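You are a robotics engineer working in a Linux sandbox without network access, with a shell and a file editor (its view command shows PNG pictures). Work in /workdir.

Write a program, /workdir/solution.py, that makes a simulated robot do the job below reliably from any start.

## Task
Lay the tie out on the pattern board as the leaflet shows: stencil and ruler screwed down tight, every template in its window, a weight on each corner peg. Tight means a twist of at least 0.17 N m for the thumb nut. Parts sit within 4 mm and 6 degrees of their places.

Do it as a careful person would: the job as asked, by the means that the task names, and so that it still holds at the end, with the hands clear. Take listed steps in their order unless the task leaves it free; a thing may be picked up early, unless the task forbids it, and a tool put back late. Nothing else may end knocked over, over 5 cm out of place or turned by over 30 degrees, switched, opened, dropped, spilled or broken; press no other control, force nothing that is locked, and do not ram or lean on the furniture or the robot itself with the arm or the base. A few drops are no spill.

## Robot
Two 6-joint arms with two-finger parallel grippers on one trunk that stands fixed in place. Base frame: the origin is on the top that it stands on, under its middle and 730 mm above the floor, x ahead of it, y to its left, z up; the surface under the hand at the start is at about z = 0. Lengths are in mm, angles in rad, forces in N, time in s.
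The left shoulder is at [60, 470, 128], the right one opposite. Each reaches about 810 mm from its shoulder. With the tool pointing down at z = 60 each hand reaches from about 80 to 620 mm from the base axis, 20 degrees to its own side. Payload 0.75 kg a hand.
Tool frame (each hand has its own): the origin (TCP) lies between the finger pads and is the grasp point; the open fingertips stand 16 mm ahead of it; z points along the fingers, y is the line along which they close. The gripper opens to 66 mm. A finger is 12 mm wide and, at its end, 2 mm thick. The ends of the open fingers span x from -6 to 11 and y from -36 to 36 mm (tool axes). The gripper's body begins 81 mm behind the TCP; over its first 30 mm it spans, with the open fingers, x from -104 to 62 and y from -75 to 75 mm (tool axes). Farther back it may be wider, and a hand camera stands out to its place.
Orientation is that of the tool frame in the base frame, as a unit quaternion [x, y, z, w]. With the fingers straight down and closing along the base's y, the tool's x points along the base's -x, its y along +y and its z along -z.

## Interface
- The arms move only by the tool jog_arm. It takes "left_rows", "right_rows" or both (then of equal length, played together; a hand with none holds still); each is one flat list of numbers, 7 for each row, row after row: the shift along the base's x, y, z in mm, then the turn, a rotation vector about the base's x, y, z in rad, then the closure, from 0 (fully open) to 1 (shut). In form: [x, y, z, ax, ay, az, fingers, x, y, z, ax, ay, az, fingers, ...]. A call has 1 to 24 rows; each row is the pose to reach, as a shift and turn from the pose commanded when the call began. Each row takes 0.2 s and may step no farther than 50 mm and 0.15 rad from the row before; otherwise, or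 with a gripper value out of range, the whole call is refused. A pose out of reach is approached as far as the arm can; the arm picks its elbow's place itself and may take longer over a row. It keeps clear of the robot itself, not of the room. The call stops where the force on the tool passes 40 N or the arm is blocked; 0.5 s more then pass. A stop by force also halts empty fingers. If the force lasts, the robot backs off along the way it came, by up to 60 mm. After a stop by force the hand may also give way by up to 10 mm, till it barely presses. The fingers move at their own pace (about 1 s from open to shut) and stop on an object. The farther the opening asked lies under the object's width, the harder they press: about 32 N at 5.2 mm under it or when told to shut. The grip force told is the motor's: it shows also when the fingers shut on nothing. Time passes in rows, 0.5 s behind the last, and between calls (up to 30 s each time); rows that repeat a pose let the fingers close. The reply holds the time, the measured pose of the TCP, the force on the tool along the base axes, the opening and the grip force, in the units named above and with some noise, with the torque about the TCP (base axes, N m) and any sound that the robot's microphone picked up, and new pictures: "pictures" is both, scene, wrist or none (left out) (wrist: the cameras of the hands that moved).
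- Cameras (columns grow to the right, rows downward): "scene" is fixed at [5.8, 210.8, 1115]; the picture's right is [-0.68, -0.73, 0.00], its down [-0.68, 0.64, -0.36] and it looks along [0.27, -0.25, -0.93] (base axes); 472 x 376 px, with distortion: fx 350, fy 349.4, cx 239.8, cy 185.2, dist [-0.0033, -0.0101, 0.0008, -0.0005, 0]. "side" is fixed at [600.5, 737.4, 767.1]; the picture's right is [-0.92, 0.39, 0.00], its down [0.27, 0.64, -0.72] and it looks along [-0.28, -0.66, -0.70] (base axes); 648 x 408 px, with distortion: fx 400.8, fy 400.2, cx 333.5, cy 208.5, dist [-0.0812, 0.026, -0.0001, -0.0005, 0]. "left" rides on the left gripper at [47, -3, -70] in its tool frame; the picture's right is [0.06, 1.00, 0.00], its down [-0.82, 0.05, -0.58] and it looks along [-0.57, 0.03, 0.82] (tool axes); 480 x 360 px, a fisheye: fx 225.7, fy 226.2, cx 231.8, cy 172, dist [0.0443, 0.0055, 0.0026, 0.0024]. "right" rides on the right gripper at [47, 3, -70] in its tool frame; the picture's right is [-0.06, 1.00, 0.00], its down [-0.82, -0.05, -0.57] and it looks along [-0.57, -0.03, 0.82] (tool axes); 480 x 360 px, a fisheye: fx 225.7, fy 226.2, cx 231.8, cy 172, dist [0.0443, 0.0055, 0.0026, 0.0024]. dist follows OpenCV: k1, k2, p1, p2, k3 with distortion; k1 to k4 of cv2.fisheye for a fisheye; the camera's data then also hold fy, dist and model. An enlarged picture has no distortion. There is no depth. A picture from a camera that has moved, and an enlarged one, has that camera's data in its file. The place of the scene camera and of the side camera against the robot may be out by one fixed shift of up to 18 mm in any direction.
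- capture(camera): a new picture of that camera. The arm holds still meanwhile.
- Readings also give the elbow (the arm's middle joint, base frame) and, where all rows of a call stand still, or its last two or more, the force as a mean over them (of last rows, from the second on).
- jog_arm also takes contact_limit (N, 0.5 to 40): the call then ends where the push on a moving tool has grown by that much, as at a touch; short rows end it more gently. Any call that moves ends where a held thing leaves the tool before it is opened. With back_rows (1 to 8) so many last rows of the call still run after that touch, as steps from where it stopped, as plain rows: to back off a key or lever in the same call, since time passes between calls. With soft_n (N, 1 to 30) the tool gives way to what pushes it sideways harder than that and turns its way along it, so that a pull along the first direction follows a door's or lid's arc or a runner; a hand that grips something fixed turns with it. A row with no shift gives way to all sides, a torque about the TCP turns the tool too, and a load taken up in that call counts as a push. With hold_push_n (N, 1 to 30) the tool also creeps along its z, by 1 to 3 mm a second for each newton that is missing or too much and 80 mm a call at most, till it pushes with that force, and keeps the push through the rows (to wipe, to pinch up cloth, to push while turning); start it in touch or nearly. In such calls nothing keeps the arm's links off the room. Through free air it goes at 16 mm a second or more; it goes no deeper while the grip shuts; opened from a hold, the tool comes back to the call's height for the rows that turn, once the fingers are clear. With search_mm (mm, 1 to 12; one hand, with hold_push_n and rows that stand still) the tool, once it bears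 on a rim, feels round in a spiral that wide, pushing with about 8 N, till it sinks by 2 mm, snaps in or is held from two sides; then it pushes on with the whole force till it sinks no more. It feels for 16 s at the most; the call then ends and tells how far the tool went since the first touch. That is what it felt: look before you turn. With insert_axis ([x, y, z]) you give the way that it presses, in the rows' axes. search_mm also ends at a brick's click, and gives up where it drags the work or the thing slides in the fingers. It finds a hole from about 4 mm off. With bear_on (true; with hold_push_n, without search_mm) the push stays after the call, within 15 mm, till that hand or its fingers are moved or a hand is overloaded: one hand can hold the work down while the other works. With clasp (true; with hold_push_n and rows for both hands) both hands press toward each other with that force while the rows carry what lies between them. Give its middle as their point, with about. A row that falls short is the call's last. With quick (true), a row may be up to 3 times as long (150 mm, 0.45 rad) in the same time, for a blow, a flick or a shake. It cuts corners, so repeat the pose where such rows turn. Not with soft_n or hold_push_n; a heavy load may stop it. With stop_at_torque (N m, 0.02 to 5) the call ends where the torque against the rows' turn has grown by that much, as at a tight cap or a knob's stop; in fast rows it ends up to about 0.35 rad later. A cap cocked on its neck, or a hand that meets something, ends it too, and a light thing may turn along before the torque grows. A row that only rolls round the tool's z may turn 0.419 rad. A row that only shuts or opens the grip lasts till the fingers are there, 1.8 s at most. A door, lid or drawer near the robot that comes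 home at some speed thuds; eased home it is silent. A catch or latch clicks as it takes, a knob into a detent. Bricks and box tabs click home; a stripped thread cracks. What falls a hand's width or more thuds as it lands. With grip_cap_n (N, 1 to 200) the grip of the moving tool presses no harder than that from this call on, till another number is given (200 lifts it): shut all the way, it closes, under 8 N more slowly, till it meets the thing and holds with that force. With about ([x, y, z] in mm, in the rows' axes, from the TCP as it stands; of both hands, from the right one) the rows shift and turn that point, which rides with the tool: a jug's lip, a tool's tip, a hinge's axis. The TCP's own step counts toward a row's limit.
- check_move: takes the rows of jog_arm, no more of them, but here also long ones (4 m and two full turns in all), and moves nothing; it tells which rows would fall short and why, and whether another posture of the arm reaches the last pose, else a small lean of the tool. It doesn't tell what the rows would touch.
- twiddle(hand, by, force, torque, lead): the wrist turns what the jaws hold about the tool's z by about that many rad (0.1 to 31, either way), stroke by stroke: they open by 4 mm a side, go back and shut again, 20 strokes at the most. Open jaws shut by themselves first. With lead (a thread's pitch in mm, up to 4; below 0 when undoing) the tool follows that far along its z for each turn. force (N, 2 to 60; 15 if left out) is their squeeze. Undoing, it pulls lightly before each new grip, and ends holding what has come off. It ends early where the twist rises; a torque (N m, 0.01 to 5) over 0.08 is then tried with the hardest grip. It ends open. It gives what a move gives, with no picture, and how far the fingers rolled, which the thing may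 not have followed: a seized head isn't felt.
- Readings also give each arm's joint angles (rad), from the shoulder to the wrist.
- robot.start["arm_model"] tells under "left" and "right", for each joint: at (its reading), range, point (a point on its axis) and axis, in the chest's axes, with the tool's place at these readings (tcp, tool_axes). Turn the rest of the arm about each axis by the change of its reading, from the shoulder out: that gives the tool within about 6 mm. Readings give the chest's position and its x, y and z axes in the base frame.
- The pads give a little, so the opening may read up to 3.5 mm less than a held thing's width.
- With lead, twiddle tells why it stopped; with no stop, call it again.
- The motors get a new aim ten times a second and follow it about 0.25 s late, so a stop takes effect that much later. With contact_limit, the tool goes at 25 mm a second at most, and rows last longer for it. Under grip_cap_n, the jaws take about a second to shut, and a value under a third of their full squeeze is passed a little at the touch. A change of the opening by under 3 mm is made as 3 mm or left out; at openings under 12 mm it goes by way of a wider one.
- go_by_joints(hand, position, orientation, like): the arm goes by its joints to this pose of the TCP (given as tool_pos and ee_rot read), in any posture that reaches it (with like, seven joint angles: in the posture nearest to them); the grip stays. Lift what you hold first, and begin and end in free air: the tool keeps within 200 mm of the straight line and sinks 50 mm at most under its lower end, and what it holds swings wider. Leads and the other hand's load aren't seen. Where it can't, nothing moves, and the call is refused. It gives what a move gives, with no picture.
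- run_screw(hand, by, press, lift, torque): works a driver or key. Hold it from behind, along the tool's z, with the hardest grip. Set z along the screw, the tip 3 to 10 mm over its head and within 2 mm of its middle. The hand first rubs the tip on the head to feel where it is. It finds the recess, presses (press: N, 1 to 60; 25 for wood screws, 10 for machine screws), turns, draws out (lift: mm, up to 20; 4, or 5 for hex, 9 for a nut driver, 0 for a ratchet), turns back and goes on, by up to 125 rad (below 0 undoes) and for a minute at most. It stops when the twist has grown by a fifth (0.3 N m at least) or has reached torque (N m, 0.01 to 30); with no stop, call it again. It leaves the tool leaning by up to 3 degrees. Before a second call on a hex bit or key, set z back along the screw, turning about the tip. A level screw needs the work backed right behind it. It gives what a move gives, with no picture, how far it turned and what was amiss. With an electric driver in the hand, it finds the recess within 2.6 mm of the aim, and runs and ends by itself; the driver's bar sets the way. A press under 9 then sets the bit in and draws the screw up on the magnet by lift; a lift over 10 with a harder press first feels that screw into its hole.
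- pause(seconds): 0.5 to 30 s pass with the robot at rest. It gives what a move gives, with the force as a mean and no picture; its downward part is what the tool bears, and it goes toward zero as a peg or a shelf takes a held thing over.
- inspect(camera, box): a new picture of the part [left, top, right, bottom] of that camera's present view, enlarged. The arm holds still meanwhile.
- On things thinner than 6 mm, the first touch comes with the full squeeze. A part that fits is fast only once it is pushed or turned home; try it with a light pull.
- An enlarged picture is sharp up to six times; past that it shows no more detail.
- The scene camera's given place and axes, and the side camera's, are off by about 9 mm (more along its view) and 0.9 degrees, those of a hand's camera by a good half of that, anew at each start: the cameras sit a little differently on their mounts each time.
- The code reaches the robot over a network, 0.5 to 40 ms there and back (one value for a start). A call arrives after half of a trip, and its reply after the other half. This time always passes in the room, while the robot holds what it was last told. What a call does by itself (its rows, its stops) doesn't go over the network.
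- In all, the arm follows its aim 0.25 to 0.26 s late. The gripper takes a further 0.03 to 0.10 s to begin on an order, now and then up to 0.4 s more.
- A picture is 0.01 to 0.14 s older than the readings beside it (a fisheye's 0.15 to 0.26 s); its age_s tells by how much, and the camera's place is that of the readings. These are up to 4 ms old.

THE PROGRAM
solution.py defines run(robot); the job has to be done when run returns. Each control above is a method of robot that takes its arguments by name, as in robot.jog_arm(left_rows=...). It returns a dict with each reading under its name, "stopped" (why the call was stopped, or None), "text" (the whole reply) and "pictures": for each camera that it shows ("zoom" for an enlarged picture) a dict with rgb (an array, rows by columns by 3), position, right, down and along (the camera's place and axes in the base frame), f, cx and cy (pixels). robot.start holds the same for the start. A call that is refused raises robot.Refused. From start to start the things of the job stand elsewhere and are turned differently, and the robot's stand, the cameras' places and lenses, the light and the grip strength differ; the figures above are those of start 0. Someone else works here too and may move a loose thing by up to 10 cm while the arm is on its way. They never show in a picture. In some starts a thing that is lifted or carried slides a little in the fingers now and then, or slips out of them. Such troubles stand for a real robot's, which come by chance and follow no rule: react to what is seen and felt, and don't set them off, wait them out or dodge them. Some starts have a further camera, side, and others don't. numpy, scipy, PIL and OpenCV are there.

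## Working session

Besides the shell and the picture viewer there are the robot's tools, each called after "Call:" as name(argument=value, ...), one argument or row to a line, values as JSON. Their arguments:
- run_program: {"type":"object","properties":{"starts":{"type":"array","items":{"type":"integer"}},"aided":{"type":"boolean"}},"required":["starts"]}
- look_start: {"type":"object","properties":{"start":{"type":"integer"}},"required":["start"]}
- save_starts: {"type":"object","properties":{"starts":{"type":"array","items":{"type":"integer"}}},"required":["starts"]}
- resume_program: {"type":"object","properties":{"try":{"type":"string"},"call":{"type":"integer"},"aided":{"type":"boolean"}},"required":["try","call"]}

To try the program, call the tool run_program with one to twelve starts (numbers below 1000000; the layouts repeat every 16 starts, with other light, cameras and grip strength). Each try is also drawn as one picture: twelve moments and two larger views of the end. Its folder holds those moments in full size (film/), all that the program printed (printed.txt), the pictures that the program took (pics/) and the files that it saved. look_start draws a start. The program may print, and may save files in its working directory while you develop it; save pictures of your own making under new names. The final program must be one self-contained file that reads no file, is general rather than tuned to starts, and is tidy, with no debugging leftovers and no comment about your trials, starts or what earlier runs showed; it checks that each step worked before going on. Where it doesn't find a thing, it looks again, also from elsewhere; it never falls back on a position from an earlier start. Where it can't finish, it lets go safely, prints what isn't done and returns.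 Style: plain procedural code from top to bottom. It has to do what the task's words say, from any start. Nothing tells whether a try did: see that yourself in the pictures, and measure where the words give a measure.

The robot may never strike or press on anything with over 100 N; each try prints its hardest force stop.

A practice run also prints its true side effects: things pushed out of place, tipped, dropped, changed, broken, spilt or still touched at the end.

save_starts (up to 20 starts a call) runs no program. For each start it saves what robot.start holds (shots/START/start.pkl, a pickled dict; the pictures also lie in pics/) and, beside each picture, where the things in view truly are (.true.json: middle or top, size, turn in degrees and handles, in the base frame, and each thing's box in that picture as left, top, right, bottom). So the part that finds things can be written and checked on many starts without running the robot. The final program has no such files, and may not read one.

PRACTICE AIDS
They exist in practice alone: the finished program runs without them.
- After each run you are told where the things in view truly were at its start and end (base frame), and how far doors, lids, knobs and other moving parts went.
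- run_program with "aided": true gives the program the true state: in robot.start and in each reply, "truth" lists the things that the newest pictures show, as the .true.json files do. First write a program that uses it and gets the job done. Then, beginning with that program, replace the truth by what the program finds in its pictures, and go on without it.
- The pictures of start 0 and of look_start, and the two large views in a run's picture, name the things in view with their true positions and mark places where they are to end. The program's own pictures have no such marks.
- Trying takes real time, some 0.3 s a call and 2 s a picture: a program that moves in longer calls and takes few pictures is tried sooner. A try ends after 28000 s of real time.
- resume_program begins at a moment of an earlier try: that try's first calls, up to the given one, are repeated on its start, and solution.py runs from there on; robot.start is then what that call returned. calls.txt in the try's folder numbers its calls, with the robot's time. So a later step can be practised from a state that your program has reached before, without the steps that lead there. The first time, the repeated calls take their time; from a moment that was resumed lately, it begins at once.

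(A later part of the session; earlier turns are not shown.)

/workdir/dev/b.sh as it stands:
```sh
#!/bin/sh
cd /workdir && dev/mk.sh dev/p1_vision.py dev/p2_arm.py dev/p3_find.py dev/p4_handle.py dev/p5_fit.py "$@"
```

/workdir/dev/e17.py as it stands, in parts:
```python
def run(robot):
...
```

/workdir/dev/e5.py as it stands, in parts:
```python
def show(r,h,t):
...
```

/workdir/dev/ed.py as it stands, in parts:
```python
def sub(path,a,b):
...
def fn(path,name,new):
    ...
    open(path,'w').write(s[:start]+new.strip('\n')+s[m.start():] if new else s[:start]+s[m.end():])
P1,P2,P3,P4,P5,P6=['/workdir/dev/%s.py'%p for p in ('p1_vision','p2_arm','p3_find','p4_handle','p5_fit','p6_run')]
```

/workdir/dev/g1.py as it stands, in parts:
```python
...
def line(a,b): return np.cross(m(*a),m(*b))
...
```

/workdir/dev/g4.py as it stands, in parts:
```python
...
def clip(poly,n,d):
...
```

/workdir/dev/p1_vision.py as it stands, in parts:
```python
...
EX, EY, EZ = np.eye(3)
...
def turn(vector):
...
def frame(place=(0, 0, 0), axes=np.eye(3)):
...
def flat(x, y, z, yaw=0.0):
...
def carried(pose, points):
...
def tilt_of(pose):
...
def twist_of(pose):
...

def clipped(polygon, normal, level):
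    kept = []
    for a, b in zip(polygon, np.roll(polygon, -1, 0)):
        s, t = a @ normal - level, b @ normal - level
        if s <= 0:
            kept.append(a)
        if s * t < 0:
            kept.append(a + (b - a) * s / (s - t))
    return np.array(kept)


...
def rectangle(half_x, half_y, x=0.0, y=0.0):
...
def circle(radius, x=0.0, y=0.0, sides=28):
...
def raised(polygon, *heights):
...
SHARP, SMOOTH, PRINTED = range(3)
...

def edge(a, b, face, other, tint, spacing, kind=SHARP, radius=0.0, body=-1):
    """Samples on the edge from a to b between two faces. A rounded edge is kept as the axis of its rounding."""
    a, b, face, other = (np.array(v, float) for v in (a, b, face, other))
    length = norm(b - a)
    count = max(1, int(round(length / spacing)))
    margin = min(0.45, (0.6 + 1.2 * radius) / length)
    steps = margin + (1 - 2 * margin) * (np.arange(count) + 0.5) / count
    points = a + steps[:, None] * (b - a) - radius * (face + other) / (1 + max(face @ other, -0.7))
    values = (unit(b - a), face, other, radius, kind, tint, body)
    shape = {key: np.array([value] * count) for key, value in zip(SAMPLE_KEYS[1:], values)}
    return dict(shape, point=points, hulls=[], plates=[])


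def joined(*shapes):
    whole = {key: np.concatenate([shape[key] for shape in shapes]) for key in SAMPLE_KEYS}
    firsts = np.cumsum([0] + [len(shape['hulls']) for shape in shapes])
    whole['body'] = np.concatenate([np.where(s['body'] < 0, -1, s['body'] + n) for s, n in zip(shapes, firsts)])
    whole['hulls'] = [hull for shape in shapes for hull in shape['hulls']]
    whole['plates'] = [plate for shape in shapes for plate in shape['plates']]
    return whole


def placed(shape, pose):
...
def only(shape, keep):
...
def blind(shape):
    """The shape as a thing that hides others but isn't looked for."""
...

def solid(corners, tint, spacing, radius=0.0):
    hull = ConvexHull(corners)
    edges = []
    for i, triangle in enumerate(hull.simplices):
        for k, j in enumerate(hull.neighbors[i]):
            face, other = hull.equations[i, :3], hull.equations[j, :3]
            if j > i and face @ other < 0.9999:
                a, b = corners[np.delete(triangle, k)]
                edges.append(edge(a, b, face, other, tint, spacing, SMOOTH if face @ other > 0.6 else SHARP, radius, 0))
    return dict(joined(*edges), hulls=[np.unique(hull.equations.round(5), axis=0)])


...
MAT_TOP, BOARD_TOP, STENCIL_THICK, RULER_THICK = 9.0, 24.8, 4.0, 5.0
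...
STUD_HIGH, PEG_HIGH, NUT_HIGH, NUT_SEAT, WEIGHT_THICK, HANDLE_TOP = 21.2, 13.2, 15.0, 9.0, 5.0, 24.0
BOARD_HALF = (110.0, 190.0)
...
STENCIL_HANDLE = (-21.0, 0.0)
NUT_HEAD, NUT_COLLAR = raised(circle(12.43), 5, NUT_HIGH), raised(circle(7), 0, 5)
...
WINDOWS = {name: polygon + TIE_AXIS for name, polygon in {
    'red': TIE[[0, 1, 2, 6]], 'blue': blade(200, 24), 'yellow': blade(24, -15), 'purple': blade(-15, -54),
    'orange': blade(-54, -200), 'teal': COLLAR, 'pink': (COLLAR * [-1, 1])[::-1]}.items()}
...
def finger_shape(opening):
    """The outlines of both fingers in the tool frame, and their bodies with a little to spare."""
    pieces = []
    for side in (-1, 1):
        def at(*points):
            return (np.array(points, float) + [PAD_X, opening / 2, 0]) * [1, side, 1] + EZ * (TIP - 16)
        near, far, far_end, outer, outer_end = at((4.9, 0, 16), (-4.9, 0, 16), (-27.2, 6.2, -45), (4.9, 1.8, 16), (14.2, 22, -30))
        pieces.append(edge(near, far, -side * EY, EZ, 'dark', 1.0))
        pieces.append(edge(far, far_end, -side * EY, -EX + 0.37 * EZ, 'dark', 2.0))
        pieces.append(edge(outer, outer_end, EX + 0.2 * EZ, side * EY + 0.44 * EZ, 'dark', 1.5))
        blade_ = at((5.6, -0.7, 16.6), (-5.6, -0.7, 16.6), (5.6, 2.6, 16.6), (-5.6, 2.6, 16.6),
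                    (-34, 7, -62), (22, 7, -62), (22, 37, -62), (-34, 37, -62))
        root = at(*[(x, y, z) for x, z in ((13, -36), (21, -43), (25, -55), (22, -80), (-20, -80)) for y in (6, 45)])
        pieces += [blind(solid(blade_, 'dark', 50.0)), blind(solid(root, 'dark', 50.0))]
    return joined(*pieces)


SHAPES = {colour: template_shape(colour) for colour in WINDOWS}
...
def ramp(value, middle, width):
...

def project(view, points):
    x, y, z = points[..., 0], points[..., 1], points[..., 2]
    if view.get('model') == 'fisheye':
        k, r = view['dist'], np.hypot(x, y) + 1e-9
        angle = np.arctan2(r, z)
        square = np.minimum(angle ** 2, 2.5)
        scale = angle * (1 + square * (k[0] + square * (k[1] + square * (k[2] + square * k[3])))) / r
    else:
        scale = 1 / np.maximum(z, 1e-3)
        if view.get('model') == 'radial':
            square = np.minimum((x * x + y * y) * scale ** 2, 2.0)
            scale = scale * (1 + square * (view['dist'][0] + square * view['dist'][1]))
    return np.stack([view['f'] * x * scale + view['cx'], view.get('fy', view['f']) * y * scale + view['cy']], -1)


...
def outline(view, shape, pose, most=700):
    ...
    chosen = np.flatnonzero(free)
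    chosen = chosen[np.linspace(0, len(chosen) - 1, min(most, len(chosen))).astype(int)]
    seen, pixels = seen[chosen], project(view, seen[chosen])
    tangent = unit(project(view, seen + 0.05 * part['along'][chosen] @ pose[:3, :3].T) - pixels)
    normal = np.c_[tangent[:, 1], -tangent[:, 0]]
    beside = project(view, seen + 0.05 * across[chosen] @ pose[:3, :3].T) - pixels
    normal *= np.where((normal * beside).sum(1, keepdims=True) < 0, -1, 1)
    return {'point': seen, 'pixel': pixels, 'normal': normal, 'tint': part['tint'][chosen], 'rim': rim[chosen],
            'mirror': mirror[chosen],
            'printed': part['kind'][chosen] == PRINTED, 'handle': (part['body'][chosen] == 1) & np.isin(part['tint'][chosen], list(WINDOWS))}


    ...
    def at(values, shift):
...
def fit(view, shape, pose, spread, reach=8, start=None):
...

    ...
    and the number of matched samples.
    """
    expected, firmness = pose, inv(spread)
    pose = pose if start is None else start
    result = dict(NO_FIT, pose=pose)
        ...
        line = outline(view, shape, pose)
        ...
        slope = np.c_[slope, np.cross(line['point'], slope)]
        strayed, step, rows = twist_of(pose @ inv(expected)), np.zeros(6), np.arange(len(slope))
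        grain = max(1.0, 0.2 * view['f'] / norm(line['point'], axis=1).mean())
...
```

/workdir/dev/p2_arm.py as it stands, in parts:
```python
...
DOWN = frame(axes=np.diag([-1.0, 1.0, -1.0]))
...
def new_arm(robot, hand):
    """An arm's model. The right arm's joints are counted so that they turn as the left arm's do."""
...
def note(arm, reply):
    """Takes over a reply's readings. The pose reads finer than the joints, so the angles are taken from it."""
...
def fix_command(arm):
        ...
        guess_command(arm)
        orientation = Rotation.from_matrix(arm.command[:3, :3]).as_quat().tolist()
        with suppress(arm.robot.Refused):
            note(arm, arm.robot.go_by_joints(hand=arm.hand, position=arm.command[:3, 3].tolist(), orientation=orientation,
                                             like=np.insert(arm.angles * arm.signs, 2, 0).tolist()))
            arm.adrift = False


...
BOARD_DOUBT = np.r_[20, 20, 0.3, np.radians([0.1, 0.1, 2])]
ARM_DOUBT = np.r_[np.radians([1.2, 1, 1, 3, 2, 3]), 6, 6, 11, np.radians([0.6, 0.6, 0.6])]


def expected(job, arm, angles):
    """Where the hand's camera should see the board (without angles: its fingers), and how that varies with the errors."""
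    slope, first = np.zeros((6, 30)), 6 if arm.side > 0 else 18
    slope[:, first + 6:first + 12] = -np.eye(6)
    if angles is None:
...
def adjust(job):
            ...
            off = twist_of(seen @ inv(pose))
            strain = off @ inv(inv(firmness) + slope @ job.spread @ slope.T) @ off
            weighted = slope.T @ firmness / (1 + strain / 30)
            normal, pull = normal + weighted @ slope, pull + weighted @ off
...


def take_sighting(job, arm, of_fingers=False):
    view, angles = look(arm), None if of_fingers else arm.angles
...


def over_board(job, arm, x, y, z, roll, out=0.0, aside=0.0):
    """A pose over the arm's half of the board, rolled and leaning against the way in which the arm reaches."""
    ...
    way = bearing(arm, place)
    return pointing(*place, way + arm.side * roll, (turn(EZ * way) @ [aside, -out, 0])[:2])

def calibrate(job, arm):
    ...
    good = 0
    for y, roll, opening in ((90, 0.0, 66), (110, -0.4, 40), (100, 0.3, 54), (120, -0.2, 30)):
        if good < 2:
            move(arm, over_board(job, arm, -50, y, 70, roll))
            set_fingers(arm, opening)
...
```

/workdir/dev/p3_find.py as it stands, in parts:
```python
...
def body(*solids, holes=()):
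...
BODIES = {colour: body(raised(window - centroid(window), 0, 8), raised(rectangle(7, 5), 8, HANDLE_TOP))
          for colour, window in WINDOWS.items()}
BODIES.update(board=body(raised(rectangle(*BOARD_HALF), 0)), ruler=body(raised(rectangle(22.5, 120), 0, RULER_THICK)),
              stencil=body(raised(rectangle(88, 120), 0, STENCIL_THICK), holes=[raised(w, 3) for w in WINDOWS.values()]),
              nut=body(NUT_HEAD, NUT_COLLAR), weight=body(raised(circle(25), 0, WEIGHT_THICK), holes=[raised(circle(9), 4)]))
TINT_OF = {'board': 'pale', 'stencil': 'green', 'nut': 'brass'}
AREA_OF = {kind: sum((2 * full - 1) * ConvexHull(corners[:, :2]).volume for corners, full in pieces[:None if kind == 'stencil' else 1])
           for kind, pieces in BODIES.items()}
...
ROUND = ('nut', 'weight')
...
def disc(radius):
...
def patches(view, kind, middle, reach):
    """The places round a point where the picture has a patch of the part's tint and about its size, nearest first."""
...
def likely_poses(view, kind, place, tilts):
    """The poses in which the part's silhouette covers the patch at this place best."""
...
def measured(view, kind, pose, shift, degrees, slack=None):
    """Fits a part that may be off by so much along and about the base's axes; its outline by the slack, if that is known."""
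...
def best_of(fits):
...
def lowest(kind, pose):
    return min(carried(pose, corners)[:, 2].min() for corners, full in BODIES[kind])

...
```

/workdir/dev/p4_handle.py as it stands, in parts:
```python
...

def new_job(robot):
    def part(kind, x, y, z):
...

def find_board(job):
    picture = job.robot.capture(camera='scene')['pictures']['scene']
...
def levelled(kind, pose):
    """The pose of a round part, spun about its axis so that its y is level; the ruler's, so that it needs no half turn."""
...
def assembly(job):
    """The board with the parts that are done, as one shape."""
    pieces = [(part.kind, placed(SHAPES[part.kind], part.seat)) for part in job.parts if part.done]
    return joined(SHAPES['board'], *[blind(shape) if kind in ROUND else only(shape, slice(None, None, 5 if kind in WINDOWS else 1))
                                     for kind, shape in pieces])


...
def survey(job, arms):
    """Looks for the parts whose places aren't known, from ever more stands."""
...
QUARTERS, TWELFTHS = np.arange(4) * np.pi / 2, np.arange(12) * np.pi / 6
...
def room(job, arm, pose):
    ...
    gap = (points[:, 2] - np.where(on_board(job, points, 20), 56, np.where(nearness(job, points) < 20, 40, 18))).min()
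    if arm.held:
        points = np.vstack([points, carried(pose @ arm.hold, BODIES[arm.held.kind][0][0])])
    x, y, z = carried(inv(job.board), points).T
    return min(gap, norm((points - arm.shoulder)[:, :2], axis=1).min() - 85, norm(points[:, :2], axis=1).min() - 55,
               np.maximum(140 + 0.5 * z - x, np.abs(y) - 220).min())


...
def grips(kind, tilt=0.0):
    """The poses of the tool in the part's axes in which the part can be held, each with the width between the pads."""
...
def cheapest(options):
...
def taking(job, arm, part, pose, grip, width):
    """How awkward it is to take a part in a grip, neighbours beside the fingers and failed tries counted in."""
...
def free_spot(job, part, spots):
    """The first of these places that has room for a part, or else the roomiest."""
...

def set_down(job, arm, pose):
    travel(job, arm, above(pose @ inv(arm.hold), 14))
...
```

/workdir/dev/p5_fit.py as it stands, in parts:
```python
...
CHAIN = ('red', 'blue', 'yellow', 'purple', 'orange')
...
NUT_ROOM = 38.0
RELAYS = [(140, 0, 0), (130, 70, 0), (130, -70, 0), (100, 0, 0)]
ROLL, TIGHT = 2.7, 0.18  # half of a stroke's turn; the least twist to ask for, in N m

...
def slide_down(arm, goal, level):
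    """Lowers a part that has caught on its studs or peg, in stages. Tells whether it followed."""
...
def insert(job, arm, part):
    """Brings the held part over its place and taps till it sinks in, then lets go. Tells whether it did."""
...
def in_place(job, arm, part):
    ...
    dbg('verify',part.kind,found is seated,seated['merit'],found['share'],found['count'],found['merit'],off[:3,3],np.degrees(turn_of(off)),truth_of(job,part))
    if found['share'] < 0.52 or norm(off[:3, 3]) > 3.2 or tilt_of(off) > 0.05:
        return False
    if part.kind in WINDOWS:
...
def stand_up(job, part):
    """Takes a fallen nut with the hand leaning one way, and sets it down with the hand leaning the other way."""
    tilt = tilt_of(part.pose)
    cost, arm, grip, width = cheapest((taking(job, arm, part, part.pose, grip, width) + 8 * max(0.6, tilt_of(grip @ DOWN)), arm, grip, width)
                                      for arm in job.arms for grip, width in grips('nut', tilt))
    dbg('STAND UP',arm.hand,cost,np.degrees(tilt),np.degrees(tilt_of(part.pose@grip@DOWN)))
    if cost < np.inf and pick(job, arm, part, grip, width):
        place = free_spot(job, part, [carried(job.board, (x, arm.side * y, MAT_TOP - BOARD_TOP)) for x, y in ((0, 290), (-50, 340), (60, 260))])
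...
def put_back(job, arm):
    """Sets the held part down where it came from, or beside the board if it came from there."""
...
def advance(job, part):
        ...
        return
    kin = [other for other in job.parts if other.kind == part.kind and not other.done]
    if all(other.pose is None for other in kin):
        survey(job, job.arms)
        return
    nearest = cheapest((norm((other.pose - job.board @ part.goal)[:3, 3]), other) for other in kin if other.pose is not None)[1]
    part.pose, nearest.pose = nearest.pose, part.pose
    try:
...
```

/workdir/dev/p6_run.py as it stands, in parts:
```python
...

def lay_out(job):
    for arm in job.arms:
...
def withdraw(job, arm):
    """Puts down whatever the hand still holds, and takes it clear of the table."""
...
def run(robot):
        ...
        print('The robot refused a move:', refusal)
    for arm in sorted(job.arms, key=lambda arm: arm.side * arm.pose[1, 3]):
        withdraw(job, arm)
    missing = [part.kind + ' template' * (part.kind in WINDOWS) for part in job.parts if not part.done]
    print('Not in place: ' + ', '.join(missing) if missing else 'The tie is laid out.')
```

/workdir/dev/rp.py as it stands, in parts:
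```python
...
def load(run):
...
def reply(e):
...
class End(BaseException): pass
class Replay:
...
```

```bash
cd /workdir/dev && for f in p1_vision p2_arm p3_find p4_handle p5_fit p6_run; do cp $f.py old6_$f.py; done
cat > final.py <<'EOF'
import re,sys
out=[]
for p in ('p1_vision','p2_arm','p3_find','p4_handle','p5_fit','p6_run'):
    for l in open('/workdir/dev/%s.py'%p).read().split('\n'):
        if re.match(r'\s*dbg\(',l) or l.rstrip().endswith('# dev'): continue
        out.append(l)
s='\n'.join(out)
s=re.sub(r'\n+(# -{20,})',r'\n\n\n\1',s)
s=re.sub(r'(# -{20,}[^\n]*)\n+(def |class )',r'\1\n\n\n\2',s)
s=s.rstrip('\n')+'\n'
open(sys.argv[1],'w').write(s)
EOF
python3 final.py /tmp/fin.py; wc /tmp/fin.py; awk 'length>120{print FNR": "length": "$0}' /tmp/fin.py; python3 -m pyflakes /tmp/fin.py; python3 -m pycodestyle --version
```

```text
 1731 10719 80266 /tmp/fin.py
302: 130:         near, far, far_end, outer, outer_end = at((4.9, 0, 16), (-4.9, 0, 16), (-27.2, 6.2, -45), (4.9, 1.8, 16), (14.2, 22, -30))
437: 141:             'printed': part['kind'][chosen] == PRINTED, 'handle': (part['body'][chosen] == 1) & np.isin(part['tint'][chosen], list(WINDOWS))}
460: 121:             fit = np.minimum(at(like, -3), at(like, 3)) * ramp(np.minimum(at(tone, -3), at(tone, 3)) - at(tone, 0), 2, 3)
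507: 122:             step = np.linalg.solve(told + firmness, worth * slope.T @ (weight * offsets[rows, best]) - firmness @ strayed)
585: 128:                           sag=np.array([0, 13, 10, 0, 0, 0]) / 1000, closure=0.0, held=None, lens=robot.start['pictures'][hand])
661: 122:             note(arm, arm.robot.go_by_joints(hand=arm.hand, position=arm.command[:3, 3].tolist(), orientation=orientation,
789: 122:     """Where the hand's camera should see the board (without angles: its fingers), and how that varies with the errors."""
852: 128:     for stand in ((-50, 100, 130, 0, 0, 0), (-40, 110, 90, -1.3, 0, 0), (-20, 90, 80, -2.4, 0, 0), (-10, 20, 140, -2.2, 0.5, 0),
876: 121:               stencil=body(raised(rectangle(88, 120), 0, STENCIL_THICK), holes=[raised(w, 3) for w in WINDOWS.values()]),
877: 125:               nut=body(NUT_HEAD, NUT_COLLAR), weight=body(raised(circle(25), 0, WEIGHT_THICK), holes=[raised(circle(9), 4)]))
879: 135: AREA_OF = {kind: sum((2 * full - 1) * ConvexHull(corners[:, :2]).volume for corners, full in pieces[:None if kind == 'stencil' else 1])
906: 121:     """A level map round a point: up to 1 where the picture has the part's tint, down to -1 where not, 0 where unseen."""
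919: 137:         stripe = (cv2.morphologyEx(green, cv2.MORPH_TOPHAT, disc(5 / cell)) > 0.13) & seen & (green > 0.16) & (rgb[..., 1] > rgb[..., 0])
971: 125:     """Fits a part that may be off by so much along and about the base's axes; its outline by the slack, if that is known."""
978: 122:         found = fit(view, shape, back @ pose, spread, int(np.clip(slack * view['f'] / norm((back @ pose)[:3, 3]), 4, 40)))
1004: 122:     """The best fit of a part to the patch at this place, lying flat, tilted on what may be under it, or as last known."""
1028: 130: LOOKOUTS = ((300, 250, 0.0), (440, 250, 0.0), (140, 250, 0.0), (300, 40, -1.0), (420, 430, 1.0), (270, 470, 2.4), (170, 100, 1.5))
1038: 134:     parts += [part(colour, *centroid(WINDOWS[colour]), 0) for colour in ('blue', 'red', 'orange', 'purple', 'yellow', 'teal', 'pink')]
1040: 141:     return SimpleNamespace(robot=robot, arms=[new_arm(robot, hand) for hand in ('left', 'right')], parts=parts, board=None, board_lost=False,
1081: 132:     fits = [measured(view, 'board', pose, 15, (1, 1, 5), 15) for place in patches(view, 'board', np.array([400, 0, BOARD_TOP]), 400)
1106: 123:     """The pose of a round part, spun about its axis so that its y is level; the ruler's, so that it needs no half turn."""
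1120: 131:     return joined(SHAPES['board'], *[blind(shape) if kind in ROUND else only(shape, slice(None, None, 5 if kind in WINDOWS else 1))
1201: 133: HAND = np.array([(x, y, z) for x in np.linspace(-104, 62, 6) for y in np.linspace(-75, 75, 5) for z in (-81, -170)] + [(70, 0, -60)])
1240: 136:         return [(grip(0, 0, 15.5, yaw, lean, 5 - 4 * abs(lean)), width) for yaw, width in zip(QUARTERS, (10, 14) * 2) for lean in leans]
1242: 121:         return [(grip(*STENCIL_HANDLE, 13, yaw, lean, 5 - 4 * abs(lean)), 32) for yaw in QUARTERS[::2] for lean in leans]
1316: 124:     """Sees how the held part sits in the hand. It may have slid along the pads or swung between them since it was taken."""
1339: 124:     poses = [levelled(part.kind, found['pose']) @ flat(0, 0, 0, spin) for spin in (TWELFTHS if part.kind in ROUND else [0])]
1421: 121:         if z < level or z > 4.5 and np.hypot(x, y) > stray or reply['stopped'] or reply[arm.hand + '_ft_force'][2] > 3.8:
1437: 129:     shifts = [(other.seat - other.goal)[1, 3] for other in job.parts if other.done and other.kind in CHAIN and part.kind in CHAIN
1472: 139:         if depth < min(1.5 + 0.25 * tap, 2.8) if inlay else depth < entry - 2.5 and slide_down(arm, goal, 6 if part.kind == 'nut' else -2):
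1598: 141:     cost, arm, grip, width = cheapest((taking(job, arm, part, part.pose, grip, width) + 8 * max(0.6, tilt_of(grip @ DOWN)), arm, grip, width)
1601: 144:         place = free_spot(job, part, [carried(job.board, (x, arm.side * y, MAT_TOP - BOARD_TOP)) for x, y in ((0, 290), (-50, 340), (60, 260))])
1651: 130:             if other.done and other is not part and {part.kind, other.kind} <= set(WINDOWS) and norm(other.goal - part.goal) < 50:
1664: 128:     nearest = cheapest((norm((other.pose - job.board @ part.goal)[:3, 3]), other) for other in kin if other.pose is not None)[1]
python3.13: No module named pyflakes
python3.13: No module named pycodestyle
```

```bash
cd /workdir/dev && cat > /tmp/tidy1.py <<'EOF'
import sys; sys.path.insert(0,'/workdir/dev')
from ed import *
sub(P1,"""        near, far, far_end, outer, outer_end = at((4.9, 0, 16), (-4.9, 0, 16), (-27.2, 6.2, -45), (4.9, 1.8, 16), (14.2, 22, -30))
""","""        near, far, far_end = at((4.9, 0, 16), (-4.9, 0, 16), (-27.2, 6.2, -45))
        outer, outer_end = at((4.9, 1.8, 16), (14.2, 22, -30))
""")
sub(P1,"""        blade_ = at((5.6, -0.7, 16.6), (-5.6, -0.7, 16.6), (5.6, 2.6, 16.6), (-5.6, 2.6, 16.6),
                    (-34, 7, -62), (22, 7, -62), (22, 37, -62), (-34, 37, -62))
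""","""        wedge = at((5.6, -0.7, 16.6), (-5.6, -0.7, 16.6), (5.6, 2.6, 16.6), (-5.6, 2.6, 16.6),
                   (-34, 7, -62), (22, 7, -62), (22, 37, -62), (-34, 37, -62))
""")
sub(P1,"solid(blade_,","solid(wedge,")
sub(P1,"""            'mirror': mirror[chosen],
            'printed': part['kind'][chosen] == PRINTED, 'handle': (part['body'][chosen] == 1) & np.isin(part['tint'][chosen], list(WINDOWS))}
""","""            'mirror': mirror[chosen], 'printed': part['kind'][chosen] == PRINTED,
            'handle': (part['body'][chosen] == 1) & np.isin(part['tint'][chosen], list(WINDOWS))}
""")
sub(P1,"""            fit = np.minimum(at(like, -3), at(like, 3)) * ramp(np.minimum(at(tone, -3), at(tone, 3)) - at(tone, 0), 2, 3)
        elif tint == 'dark':
            fit = within * (1 - lighter)
        elif tint == 'pale':
            fit = within * (0.3 + 0.7 * lighter)
        elif tint == 'steel':
            fit = np.maximum(within, beyond)
        elif tint == 'brass':
            fit = np.maximum(within, beyond) - 0.5 * np.minimum(within, beyond)
        else:
            mirror = line['mirror'][rows, None]
            fit = np.where(line['rim'][rows, None], (within + 0.6 * mirror * (1 - within)) * (1 - 0.85 * beyond),
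                           within * (0.4 * beyond + 0.8 * mirror * (1 - beyond)))
        suits[rows] = fit
""","""            dip = np.minimum(at(tone, -3), at(tone, 3)) - at(tone, 0)
            suits[rows] = np.minimum(at(like, -3), at(like, 3)) * ramp(dip, 2, 3)
        elif tint == 'dark':
            suits[rows] = within * (1 - lighter)
        elif tint == 'pale':
            suits[rows] = within * (0.3 + 0.7 * lighter)
        elif tint == 'steel':
            suits[rows] = np.maximum(within, beyond)
        elif tint == 'brass':
            suits[rows] = np.maximum(within, beyond) - 0.5 * np.minimum(within, beyond)
        else:
            mirror = line['mirror'][rows, None]
            suits[rows] = np.where(line['rim'][rows, None], (within + 0.6 * mirror * (1 - within)) * (1 - 0.85 * beyond),
                                   within * (0.4 * beyond + 0.8 * mirror * (1 - beyond)))
""")
sub(P1,"""            suits[rows] = np.where(line['rim'][rows, None], (within + 0.6 * mirror * (1 - within)) * (1 - 0.85 * beyond),
                                   within * (0.4 * beyond + 0.8 * mirror * (1 - beyond)))
""","""            as_rim = (within + 0.6 * mirror * (1 - within)) * (1 - 0.85 * beyond)
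            as_crease = within * (0.4 * beyond + 0.8 * mirror * (1 - beyond))
            suits[rows] = np.where(line['rim'][rows, None], as_rim, as_crease)
""")
sub(P1,"""            step = np.linalg.solve(told + firmness, worth * slope.T @ (weight * offsets[rows, best]) - firmness @ strayed)
""","""            drawn = worth * slope.T @ (weight * offsets[rows, best])
            step = np.linalg.solve(told + firmness, drawn - firmness @ strayed)
""")
sub(P2,"""                          sag=np.array([0, 13, 10, 0, 0, 0]) / 1000, closure=0.0, held=None, lens=robot.start['pictures'][hand])
""","""                          sag=np.array([0, 13, 10, 0, 0, 0]) / 1000, closure=0.0, held=None,
                          lens=robot.start['pictures'][hand])
""")
sub(P2,"""        orientation = Rotation.from_matrix(arm.command[:3, :3]).as_quat().tolist()
        with suppress(arm.robot.Refused):
            note(arm, arm.robot.go_by_joints(hand=arm.hand, position=arm.command[:3, 3].tolist(), orientation=orientation,
                                             like=np.insert(arm.angles * arm.signs, 2, 0).tolist()))
""","""        position, orientation = arm.command[:3, 3].tolist(), Rotation.from_matrix(arm.command[:3, :3]).as_quat().tolist()
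        like = np.insert(arm.angles * arm.signs, 2, 0).tolist()
        with suppress(arm.robot.Refused):
            note(arm, arm.robot.go_by_joints(hand=arm.hand, position=position, orientation=orientation, like=like))
""")
sub(P2,"""        position, orientation = arm.command[:3, 3].tolist(), Rotation.from_matrix(arm.command[:3, :3]).as_quat().tolist()
""","""        position = arm.command[:3, 3].tolist()
        orientation = Rotation.from_matrix(arm.command[:3, :3]).as_quat().tolist()
""")
sub(P2,'''"""Where the hand's camera should see the board (without angles: its fingers), and how that varies with the errors."""''',
 '''"""Where the hand's camera should see the board (without angles: its fingers), and how the errors move that."""''')
sub(P2,"""    for stand in ((-50, 100, 130, 0, 0, 0), (-40, 110, 90, -1.3, 0, 0), (-20, 90, 80, -2.4, 0, 0), (-10, 20, 140, -2.2, 0.5, 0),
                  (-60, 150, 200, -0.6, -0.1, 0.25), (-20, 0, 110, 0, 0.5, -0.3), (-90, 170, 90, 0.2, -0.2, 0),
                  (-80, 60, 160, 1.0, 0.2, 0.3), (-40, 60, 80, 1.3, 0.1, -0.2), (10, 70, 70, 2.4, 0.1, 0),
                  (20, 130, 100, 1.9, 0.3, 0), (-60, 40, 70, 0.8, 0, 0)):
""","""    for stand in CALIBRATION_STANDS:
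""")
sub(P2,"""6, 6, 11, np.radians([0.6, 0.6, 0.6])]
""","""6, 6, 11, np.radians([0.6, 0.6, 0.6])]
# A place in the board's axes, and the tool's roll and leans there.
CALIBRATION_STANDS = ((-50, 100, 130, 0, 0, 0), (-40, 110, 90, -1.3, 0, 0), (-20, 90, 80, -2.4, 0, 0),
                      (-10, 20, 140, -2.2, 0.5, 0), (-60, 150, 200, -0.6, -0.1, 0.25), (-20, 0, 110, 0, 0.5, -0.3),
                      (-90, 170, 90, 0.2, -0.2, 0), (-80, 60, 160, 1.0, 0.2, 0.3), (-40, 60, 80, 1.3, 0.1, -0.2),
                      (10, 70, 70, 2.4, 0.1, 0), (20, 130, 100, 1.9, 0.3, 0), (-60, 40, 70, 0.8, 0, 0))
""")
sub(P3,"""BODIES.update(board=body(raised(rectangle(*BOARD_HALF), 0)), ruler=body(raised(rectangle(22.5, 120), 0, RULER_THICK)),
              stencil=body(raised(rectangle(88, 120), 0, STENCIL_THICK), holes=[raised(w, 3) for w in WINDOWS.values()]),
              nut=body(NUT_HEAD, NUT_COLLAR), weight=body(raised(circle(25), 0, WEIGHT_THICK), holes=[raised(circle(9), 4)]))
""","""BODIES['board'] = body(raised(rectangle(*BOARD_HALF), 0))
BODIES['ruler'] = body(raised(rectangle(22.5, 120), 0, RULER_THICK))
BODIES['stencil'] = body(raised(rectangle(88, 120), 0, STENCIL_THICK), holes=[raised(w, 3) for w in WINDOWS.values()])
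BODIES['nut'] = body(NUT_HEAD, NUT_COLLAR)
BODIES['weight'] = body(raised(circle(25), 0, WEIGHT_THICK), holes=[raised(circle(9), 4)])
""")
sub(P3,"""AREA_OF = {kind: sum((2 * full - 1) * ConvexHull(corners[:, :2]).volume for corners, full in pieces[:None if kind == 'stencil' else 1])
           for kind, pieces in BODIES.items()}
""","""AREA_OF = {kind: ConvexHull(pieces[0][0][:, :2]).volume for kind, pieces in BODIES.items()}
AREA_OF['stencil'] -= sum(ConvexHull(window).volume for window in WINDOWS.values())
""")
sub(P3,'''"""A level map round a point: up to 1 where the picture has the part's tint, down to -1 where not, 0 where unseen."""''',
 '''"""A level map round a point: up to 1 where the picture has the part's tint, to -1 where not, 0 where unseen."""''')
sub(P3,"""        stripe = (cv2.morphologyEx(green, cv2.MORPH_TOPHAT, disc(5 / cell)) > 0.13) & seen & (green > 0.16) & (rgb[..., 1] > rgb[..., 0])
""","""        narrow = cv2.morphologyEx(green, cv2.MORPH_TOPHAT, disc(5 / cell)) > 0.13
        stripe = narrow & seen & (green > 0.16) & (rgb[..., 1] > rgb[..., 0])
""")
sub(P3,'''"""Fits a part that may be off by so much along and about the base's axes; its outline by the slack, if that is known."""''',
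 '''"""Fits a part that may be off by so much along and about the base's axes; its outline by the slack, if known."""''')
sub(P3,"""        found = fit(view, shape, back @ pose, spread, int(np.clip(slack * view['f'] / norm((back @ pose)[:3, 3]), 4, 40)))
""","""        reach = int(np.clip(slack * view['f'] / norm((back @ pose)[:3, 3]), 4, 40))
        found = fit(view, shape, back @ pose, spread, reach)
""")
sub(P3,'''"""The best fit of a part to the patch at this place, lying flat, tilted on what may be under it, or as last known."""''',
 '''"""The best fit of a part to the patch at this place: lying flat, tilted on something, or as last known."""''')
sub(P4,"""LOOKOUTS = ((300, 250, 0.0), (440, 250, 0.0), (140, 250, 0.0), (300, 40, -1.0), (420, 430, 1.0), (270, 470, 2.4), (170, 100, 1.5))
""","""TEMPLATE_ORDER = ('blue', 'red', 'orange', 'purple', 'yellow', 'teal', 'pink')
# Where the left hand looks from, as x, y and yaw; the right hand's stands are mirrored.
LOOKOUTS = ((300, 250, 0.0), (440, 250, 0.0), (140, 250, 0.0),
            (300, 40, -1.0), (420, 430, 1.0), (270, 470, 2.4), (170, 100, 1.5))
""")
sub(P4,"for colour in ('blue', 'red', 'orange', 'purple', 'yellow', 'teal', 'pink')]","for colour in TEMPLATE_ORDER]")
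sub(P4,"""    return SimpleNamespace(robot=robot, arms=[new_arm(robot, hand) for hand in ('left', 'right')], parts=parts, board=None, board_lost=False,
                           errors=np.zeros(30),""","""    arms = [new_arm(robot, hand) for hand in ('left', 'right')]
    return SimpleNamespace(robot=robot, arms=arms, parts=parts, board=None, board_lost=False,
                           errors=np.zeros(30),""")
sub(P4,"""    fits = [measured(view, 'board', pose, 15, (1, 1, 5), 15) for place in patches(view, 'board', np.array([400, 0, BOARD_TOP]), 400)
            for pose in likely_poses(view, 'board', place, [0])[:2]]
    best = best_of(fits)
""","""    best = best_of(measured(view, 'board', pose, 15, (1, 1, 5), 15)
                   for place in patches(view, 'board', np.array([400, 0, BOARD_TOP]), 400)
                   for pose in likely_poses(view, 'board', place, [0])[:2])
""")
sub(P4,'''"""The pose of a round part, spun about its axis so that its y is level; the ruler's, so that it needs no half turn."""''',
 '''"""A round part's pose, spun about its axis so that its y is level; the ruler's, so that it needs no half turn."""''')
sub(P4,"""    pieces = [(part.kind, placed(SHAPES[part.kind], part.seat)) for part in job.parts if part.done]
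    return joined(SHAPES['board'], *[blind(shape) if kind in ROUND else only(shape, slice(None, None, 5 if kind in WINDOWS else 1))
                                     for kind, shape in pieces])
""","""    pieces = [SHAPES['board']]
    for part in job.parts:
        if part.done:
            shape, stride = placed(SHAPES[part.kind], part.seat), 5 if part.kind in WINDOWS else 1
            pieces.append(blind(shape) if part.kind in ROUND else only(shape, slice(None, None, stride)))
    return joined(*pieces)
""")
sub(P4,"""HAND = np.array([(x, y, z) for x in np.linspace(-104, 62, 6) for y in np.linspace(-75, 75, 5) for z in (-81, -170)] + [(70, 0, -60)])
""","""HAND = np.array([*product(np.linspace(-104, 62, 6), np.linspace(-75, 75, 5), (-81, -170)), (70, 0, -60)])
""")
sub(P4,"""        return [(grip(0, 0, 15.5, yaw, lean, 5 - 4 * abs(lean)), width) for yaw, width in zip(QUARTERS, (10, 14) * 2) for lean in leans]
""","""        return [(grip(0, 0, 15.5, yaw, lean, 5 - 4 * abs(lean)), width)
                for yaw, width in zip(QUARTERS, (10, 14) * 2) for lean in leans]
""")
sub(P4,"""        return [(grip(*STENCIL_HANDLE, 13, yaw, lean, 5 - 4 * abs(lean)), 32) for yaw in QUARTERS[::2] for lean in leans]
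""","""        return [(grip(*STENCIL_HANDLE, 13, yaw, lean, 5 - 4 * abs(lean)), 32)
                for yaw in QUARTERS[::2] for lean in leans]
""")
sub(P4,'''"""Sees how the held part sits in the hand. It may have slid along the pads or swung between them since it was taken."""''',
 '''"""Sees how the held part sits in the hand. It may have slid along the pads or swung between them."""''')
sub(P4,"""    poses = [levelled(part.kind, found['pose']) @ flat(0, 0, 0, spin) for spin in (TWELFTHS if part.kind in ROUND else [0])]
""","""    spins = TWELFTHS if part.kind in ROUND else [0]
    poses = [levelled(part.kind, found['pose']) @ flat(0, 0, 0, spin) for spin in spins]
""")
sub(P5,"""        if z < level or z > 4.5 and np.hypot(x, y) > stray or reply['stopped'] or reply[arm.hand + '_ft_force'][2] > 3.8:
""","""        bears = reply['stopped'] or reply[arm.hand + '_ft_force'][2] > 3.8
        if z < level or bears or z > 4.5 and np.hypot(x, y) > stray:
""")
sub(P5,"""    shifts = [(other.seat - other.goal)[1, 3] for other in job.parts if other.done and other.kind in CHAIN and part.kind in CHAIN
              and abs(CHAIN.index(other.kind) - CHAIN.index(part.kind)) == 1]
""","""    joins = [set(pair) for pair in zip(CHAIN, CHAIN[1:])]
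    shifts = [(other.seat - other.goal)[1, 3] for other in job.parts if other.done and {other.kind, part.kind} in joins]
""")
sub(P5,"""        if depth < min(1.5 + 0.25 * tap, 2.8) if inlay else depth < entry - 2.5 and slide_down(arm, goal, 6 if part.kind == 'nut' else -2):
            break
""","""        if inlay and depth < min(1.5 + 0.25 * tap, 2.8):
            break
        if not inlay and depth < entry - 2.5 and slide_down(arm, goal, 6 if part.kind == 'nut' else -2):
            break
""")
sub(P5,"""    tilt = tilt_of(part.pose)
    cost, arm, grip, width = cheapest((taking(job, arm, part, part.pose, grip, width) + 8 * max(0.6, tilt_of(grip @ DOWN)), arm, grip, width)
                                      for arm in job.arms for grip, width in grips('nut', tilt))
""","""    tilt = tilt_of(part.pose)
    cost, arm, grip, width = cheapest(
        (taking(job, arm, part, part.pose, grip, width) + 8 * max(0.6, tilt_of(grip @ DOWN)), arm, grip, width)
        for arm in job.arms for grip, width in grips('nut', tilt))
""")
sub(P5,"""        place = free_spot(job, part, [carried(job.board, (x, arm.side * y, MAT_TOP - BOARD_TOP)) for x, y in ((0, 290), (-50, 340), (60, 260))])
        left = max(0, tilt_of(grip @ DOWN) - 0.68)
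        pose = frame(place, turn(-EY * left))
""","""        spots = [carried(job.board, (x, arm.side * y, MAT_TOP - BOARD_TOP)) for x, y in NUT_SPOTS]
        pose = frame(free_spot(job, part, spots), turn(-EY * max(0, tilt_of(grip @ DOWN) - 0.68)))
""")
sub(P5,"""RELAYS = [(140, 0, 0), (130, 70, 0), (130, -70, 0), (100, 0, 0)]
""","""RELAYS = [(140, 0, 0), (130, 70, 0), (130, -70, 0), (100, 0, 0)]  # where a part may be put down for either arm
NUT_SPOTS = ((0, 290), (-50, 340), (60, 260))  # where a fallen nut may be stood up, in the board's axes
""")
sub(P5,"""            if other.done and other is not part and {part.kind, other.kind} <= set(WINDOWS) and norm(other.goal - part.goal) < 50:
""","""            adjoins = {part.kind, other.kind} <= set(WINDOWS) and norm(other.goal - part.goal) < 50
            if adjoins and other.done and other is not part:
""")
sub(P5,"""    kin = [other for other in job.parts if other.kind == part.kind and not other.done]
    if all(other.pose is None for other in kin):
        survey(job, job.arms)
        return
    nearest = cheapest((norm((other.pose - job.board @ part.goal)[:3, 3]), other) for other in kin if other.pose is not None)[1]
""","""    kin = [other for other in job.parts if other.kind == part.kind and not other.done and other.pose is not None]
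    if not kin:
        survey(job, job.arms)
        return
    nearest = min(kin, key=lambda other: norm((other.pose - job.board @ part.goal)[:3, 3]))
""")
sub(P5,"""    if found['share'] < 0.52 or norm(off[:3, 3]) > 3.2 or tilt_of(off) > 0.05:
""","""    if found['share'] < 0.52 or found['count'] < 40 or norm(off[:3, 3]) > 3.2 or tilt_of(off) > 0.05:
""")
EOF
python3 /tmp/tidy1.py && python3 final.py /tmp/fin.py; awk 'length>120{print FNR": "length": "$0}' /tmp/fin.py
cat > /tmp/unused.py <<'EOF'
import ast,sys,collections
src=open(sys.argv[1]).read(); t=ast.parse(src)
loads=collections.Counter(n.id for n in ast.walk(t) if isinstance(n,ast.Name) and isinstance(n.ctx,ast.Load))
for n in t.body:
    if isinstance(n,(ast.FunctionDef,ast.ClassDef)) and not loads[n.name]: print('unused def',n.name)
    if isinstance(n,ast.Assign):
        for m in ast.walk(n):
            if isinstance(m,ast.Name) and isinstance(m.ctx,ast.Store) and not loads[m.id]: print('unused global',m.id)
    if isinstance(n,(ast.Import,ast.ImportFrom)):
        for a in n.names:
            if not loads[a.asname or a.name]: print('unused import',a.name)
    if isinstance(n,ast.FunctionDef):
        l={m.id for m in ast.walk(n) if isinstance(m,ast.Name) and isinstance(m.ctx,ast.Load)}
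        s={m.id for m in ast.walk(n) if isinstance(m,ast.Name) and isinstance(m.ctx,ast.Store)}|{a.arg for m in ast.walk(n) if isinstance(m,ast.arguments) for a in m.args}
        if s-l-{'_'}: print('unused local',n.name,s-l-{'_'})
        top={x.name for x in t.body if isinstance(x,ast.FunctionDef)}
        if s&top: print('shadows',n.name,s&top)
import builtins
stores={n.id for n in ast.walk(t) if isinstance(n,ast.Name) and isinstance(n.ctx,ast.Store)}|{n.name for n in ast.walk(t) if isinstance(n,(ast.FunctionDef,ast.ClassDef,ast.ExceptHandler))}|{a.arg for n in ast.walk(t) if isinstance(n,ast.arguments) for a in n.args+[x for x in (n.vararg,n.kwarg) if x]+n.kwonlyargs}|{a.asname or a.name for n in ast.walk(t) if isinstance(n,(ast.Import,ast.ImportFrom)) for a in n.names}
print('undefined',[k for k in loads if loads[k] and k not in stores and not hasattr(builtins,k)])
print('no docstring',[n.name for n in t.body if isinstance(n,ast.FunctionDef) and not ast.get_docstring(n) and n.end_lineno-n.lineno>5])
EOF
python3 /tmp/unused.py /tmp/fin.py; cat rp.py | head -60
```

```text
shadows edge {'body'}
shadows joined {'plate'}
unused def sight
shadows fit {'expected'}
shadows adjust {'strain'}
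shadows over_board {'roll'}
shadows calibrate {'roll'}
unused local lowest {'full'}
unused def run
undefined []
no docstring ['clipped', 'joined', 'placed', 'solid', 'board_shape', 'project', 'inside', 'take_sighting', 'new_job', 'find_board', 'set_down', 'lay_out', 'run']
import sys,pickle,time,glob; sys.path.insert(0,'/workdir/dev'); sys.path.insert(0,'/workdir')
from dv import *
def load(run):
    run=sorted(glob.glob('/workdir/runs/'+run+'*'))[0] if not run.startswith('/') else run
    return pickle.load(open(run+'/log.pkl','rb'))
def reply(e):
    r=dict(e['r']); r['pictures']={c:dict(p,rgb=cv2.imdecode(p['rgb'],1)) for c,p in r['pictures'].items()}; return r
def pic(e): return list(reply(e)['pictures'].values())[0]
class End(BaseException): pass
class Replay:
    replay=1
    class Refused(Exception): pass
    def __init__(s,L,stop=None): s.L=L; s.i=0; s.stop=stop or len(L); s.start=reply(L[0])
    def __getattr__(s,name):
        def f(**kw):
            s.i+=1
            if s.i>=min(s.stop+1,len(s.L)) or s.L[s.i]['name']!=name: print('replay ends at',s.i,name); raise End()
            if s.L[s.i]['r'] is None: raise s.Refused(s.L[s.i]['tag'])
            return reply(s.L[s.i])
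        return f
def build(*parts):
    import types; M=types.ModuleType('M'); src=''.join(open('/workdir/dev/'+p+'.py').read() for p in parts)
    open('/tmp/_m.py','w').write(src); exec(compile(src,'/tmp/_m.py','exec'),M.__dict__); return M
def views(run):
    run=sorted(glob.glob('/workdir/runs/'+run+'*'))[0]; return pickle.load(open(run+'/views.pkl','rb'))
def rebuilt(M,L,v,fingers=True):
    from numpy.linalg import inv
    return dict(M.prepared(pic(L[v['i']]),v['white'],[M.placed(M.finger_shape(v['opening']),inv(v['mount']))] if fingers else []),eye=v['eye'])
def sheet(M,run,lo,hi,path='/workdir/v/a1.png',cols=4,size=None,pick=None):
    L=load(run); ims=[];lab=[]
    for v in views(run):
        if (lo<=v['i']<=hi) if pick is None else v['i'] in pick:
            w=rebuilt(M,L,v); best={}
            for f in v['fits']:
                if f[0] and (f[0][0] not in best or f[4]>best[f[0][0]][4]): best[f[0][0]]=f
            ims.append(show(M,w,[(M.SHAPES[k],f[2]) for k,f in best.items()])); lab.append('%d %s'%(v['i'],' '.join('%s %.2f'%(k,f[3]) for k,f in best.items())))
    mont(ims,path,cols,size,lab)
ALL=("p1_vision","p2_arm","p3_find","p4_handle","p5_fit")
```

```bash
cd /workdir/dev && cat > /tmp/tidy2.py <<'EOF'
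import sys; sys.path.insert(0,'/workdir/dev')
from ed import *
fn(P1,'sight','')
sub(P1,"kind=SHARP, radius=0.0, body=-1):","kind=SHARP, radius=0.0, owner=-1):")
sub(P1,"radius, kind, tint, body)","radius, kind, tint, owner)")
sub(P1,"whole['plates'] = [plate for shape in shapes for plate in shape['plates']]","whole['plates'] = [sheet for shape in shapes for sheet in shape['plates']]")
sub(P1,"    expected, firmness = pose, inv(spread)\n","    prior, firmness = pose, inv(spread)\n")
sub(P1,"twist_of(pose @ inv(expected))","twist_of(pose @ inv(prior))")
sub(P2,"            strain = off @","            misfit = off @")
sub(P2,"(1 + strain / 30)","(1 + misfit / 30)")
sub(P2,"def over_board(job, arm, x, y, z, roll, out=0.0, aside=0.0):","def over_board(job, arm, x, y, z, spin, out=0.0, aside=0.0):")
sub(P2,"way + arm.side * roll,","way + arm.side * spin,")
sub(P2,"    for y, roll, opening in","    for y, spin, opening in")
sub(P2,"-50, y, 70, roll))","-50, y, 70, spin))")
sub(P3,"for corners, full in BODIES[kind])","for corners, _ in BODIES[kind])")
def doc(path,head,text): sub(path,head+'\n',head+'\n    """'+text+'"""\n')
doc(P1,"def clipped(polygon, normal, level):","The part of a polygon that lies below a level along a normal.")
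doc(P1,"def solid(corners, tint, spacing, radius=0.0):","The convex body with these corners, its edges rounded by the radius.")
doc(P1,"def project(view, points):","The pixels at which points in the camera's axes show.")
doc(P2,"def take_sighting(job, arm, of_fingers=False):","Adds a view of the board or of the fingers to the calibration. Tells whether it was good enough.")
doc(P4,"def new_job(robot):","The parts in the leaflet's order, with their goals in the board's axes.")
doc(P4,"def find_board(job):","Looks for the board with the scene camera, and if that fails with the hands' cameras.")
doc(P4,"def set_down(job, arm, pose):","Lowers the held part to a pose till it touches, and lets go.")
doc(P6,"def lay_out(job):","Finds the board, calibrates the arms on it, finds the parts and fits them.")
sub(P6,"""    for arm in sorted(job.arms, key=lambda arm: arm.side * arm.pose[1, 3]):
        withdraw(job, arm)
""","""    for arm in sorted(job.arms, key=lambda arm: arm.side * arm.pose[1, 3]):
        with suppress(robot.Refused):
            withdraw(job, arm)
""")
sub(P6,"""    try:
        if arm.held:
            put_back(job, arm)
    except Dropped:
        arm.held = None
""","""    if arm.held:
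        with suppress(Dropped):
            put_back(job, arm)
    arm.held = None
""")
EOF
python3 /tmp/tidy2.py && python3 final.py /tmp/fin.py; awk 'length>120{print FNR": "length": "$0}' /tmp/fin.py; python3 /tmp/unused.py /tmp/fin.py
cat > t73.py <<'EOF'
# replay a logged run with the stripped program; report the first call that differs
import sys,types,time; sys.path.insert(0,'/workdir/dev')
from rp import *
import numpy as np
M=types.ModuleType('M'); exec(compile(open(sys.argv[1]).read(),sys.argv[1],'exec'),M.__dict__)
L=load(sys.argv[2])
class R(Replay):
    worst=0
    def __getattr__(s,name):
        g=Replay.__getattr__(s,name)
        def f(**kw):
            r=g(**kw); old=s.L[s.i]['kw']
            d=max([0]+[ (np.abs(np.array(kw[k],float)-np.array(old[k],float)).max() if k in old and np.shape(kw[k])==np.shape(old[k]) else 99) if not isinstance(kw[k],str) else 99*(kw[k]!=old.get(k)) for k in kw])
            if d>0.01: print('differs at',s.i,name,d); raise End()
            return r
        return f
t=time.time(); r=R(L)
try: M.run(r)
except End: pass
print(sys.argv[2],'replayed',r.i,'of',len(L)-1,'in',round(time.time()-t))
EOF
python3 t73.py /tmp/fin.py 028_start20
```

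```text
unused def run
undefined []
no docstring ['joined', 'placed', 'board_shape', 'inside', 'run']
replay ends at 144 capture
028_start20 replayed 144 of 876 in 24
```

```bash
cd /workdir && dev/b.sh dev/p6_run.py && wc -l solution.py
```

```text
1830 solution.py
```

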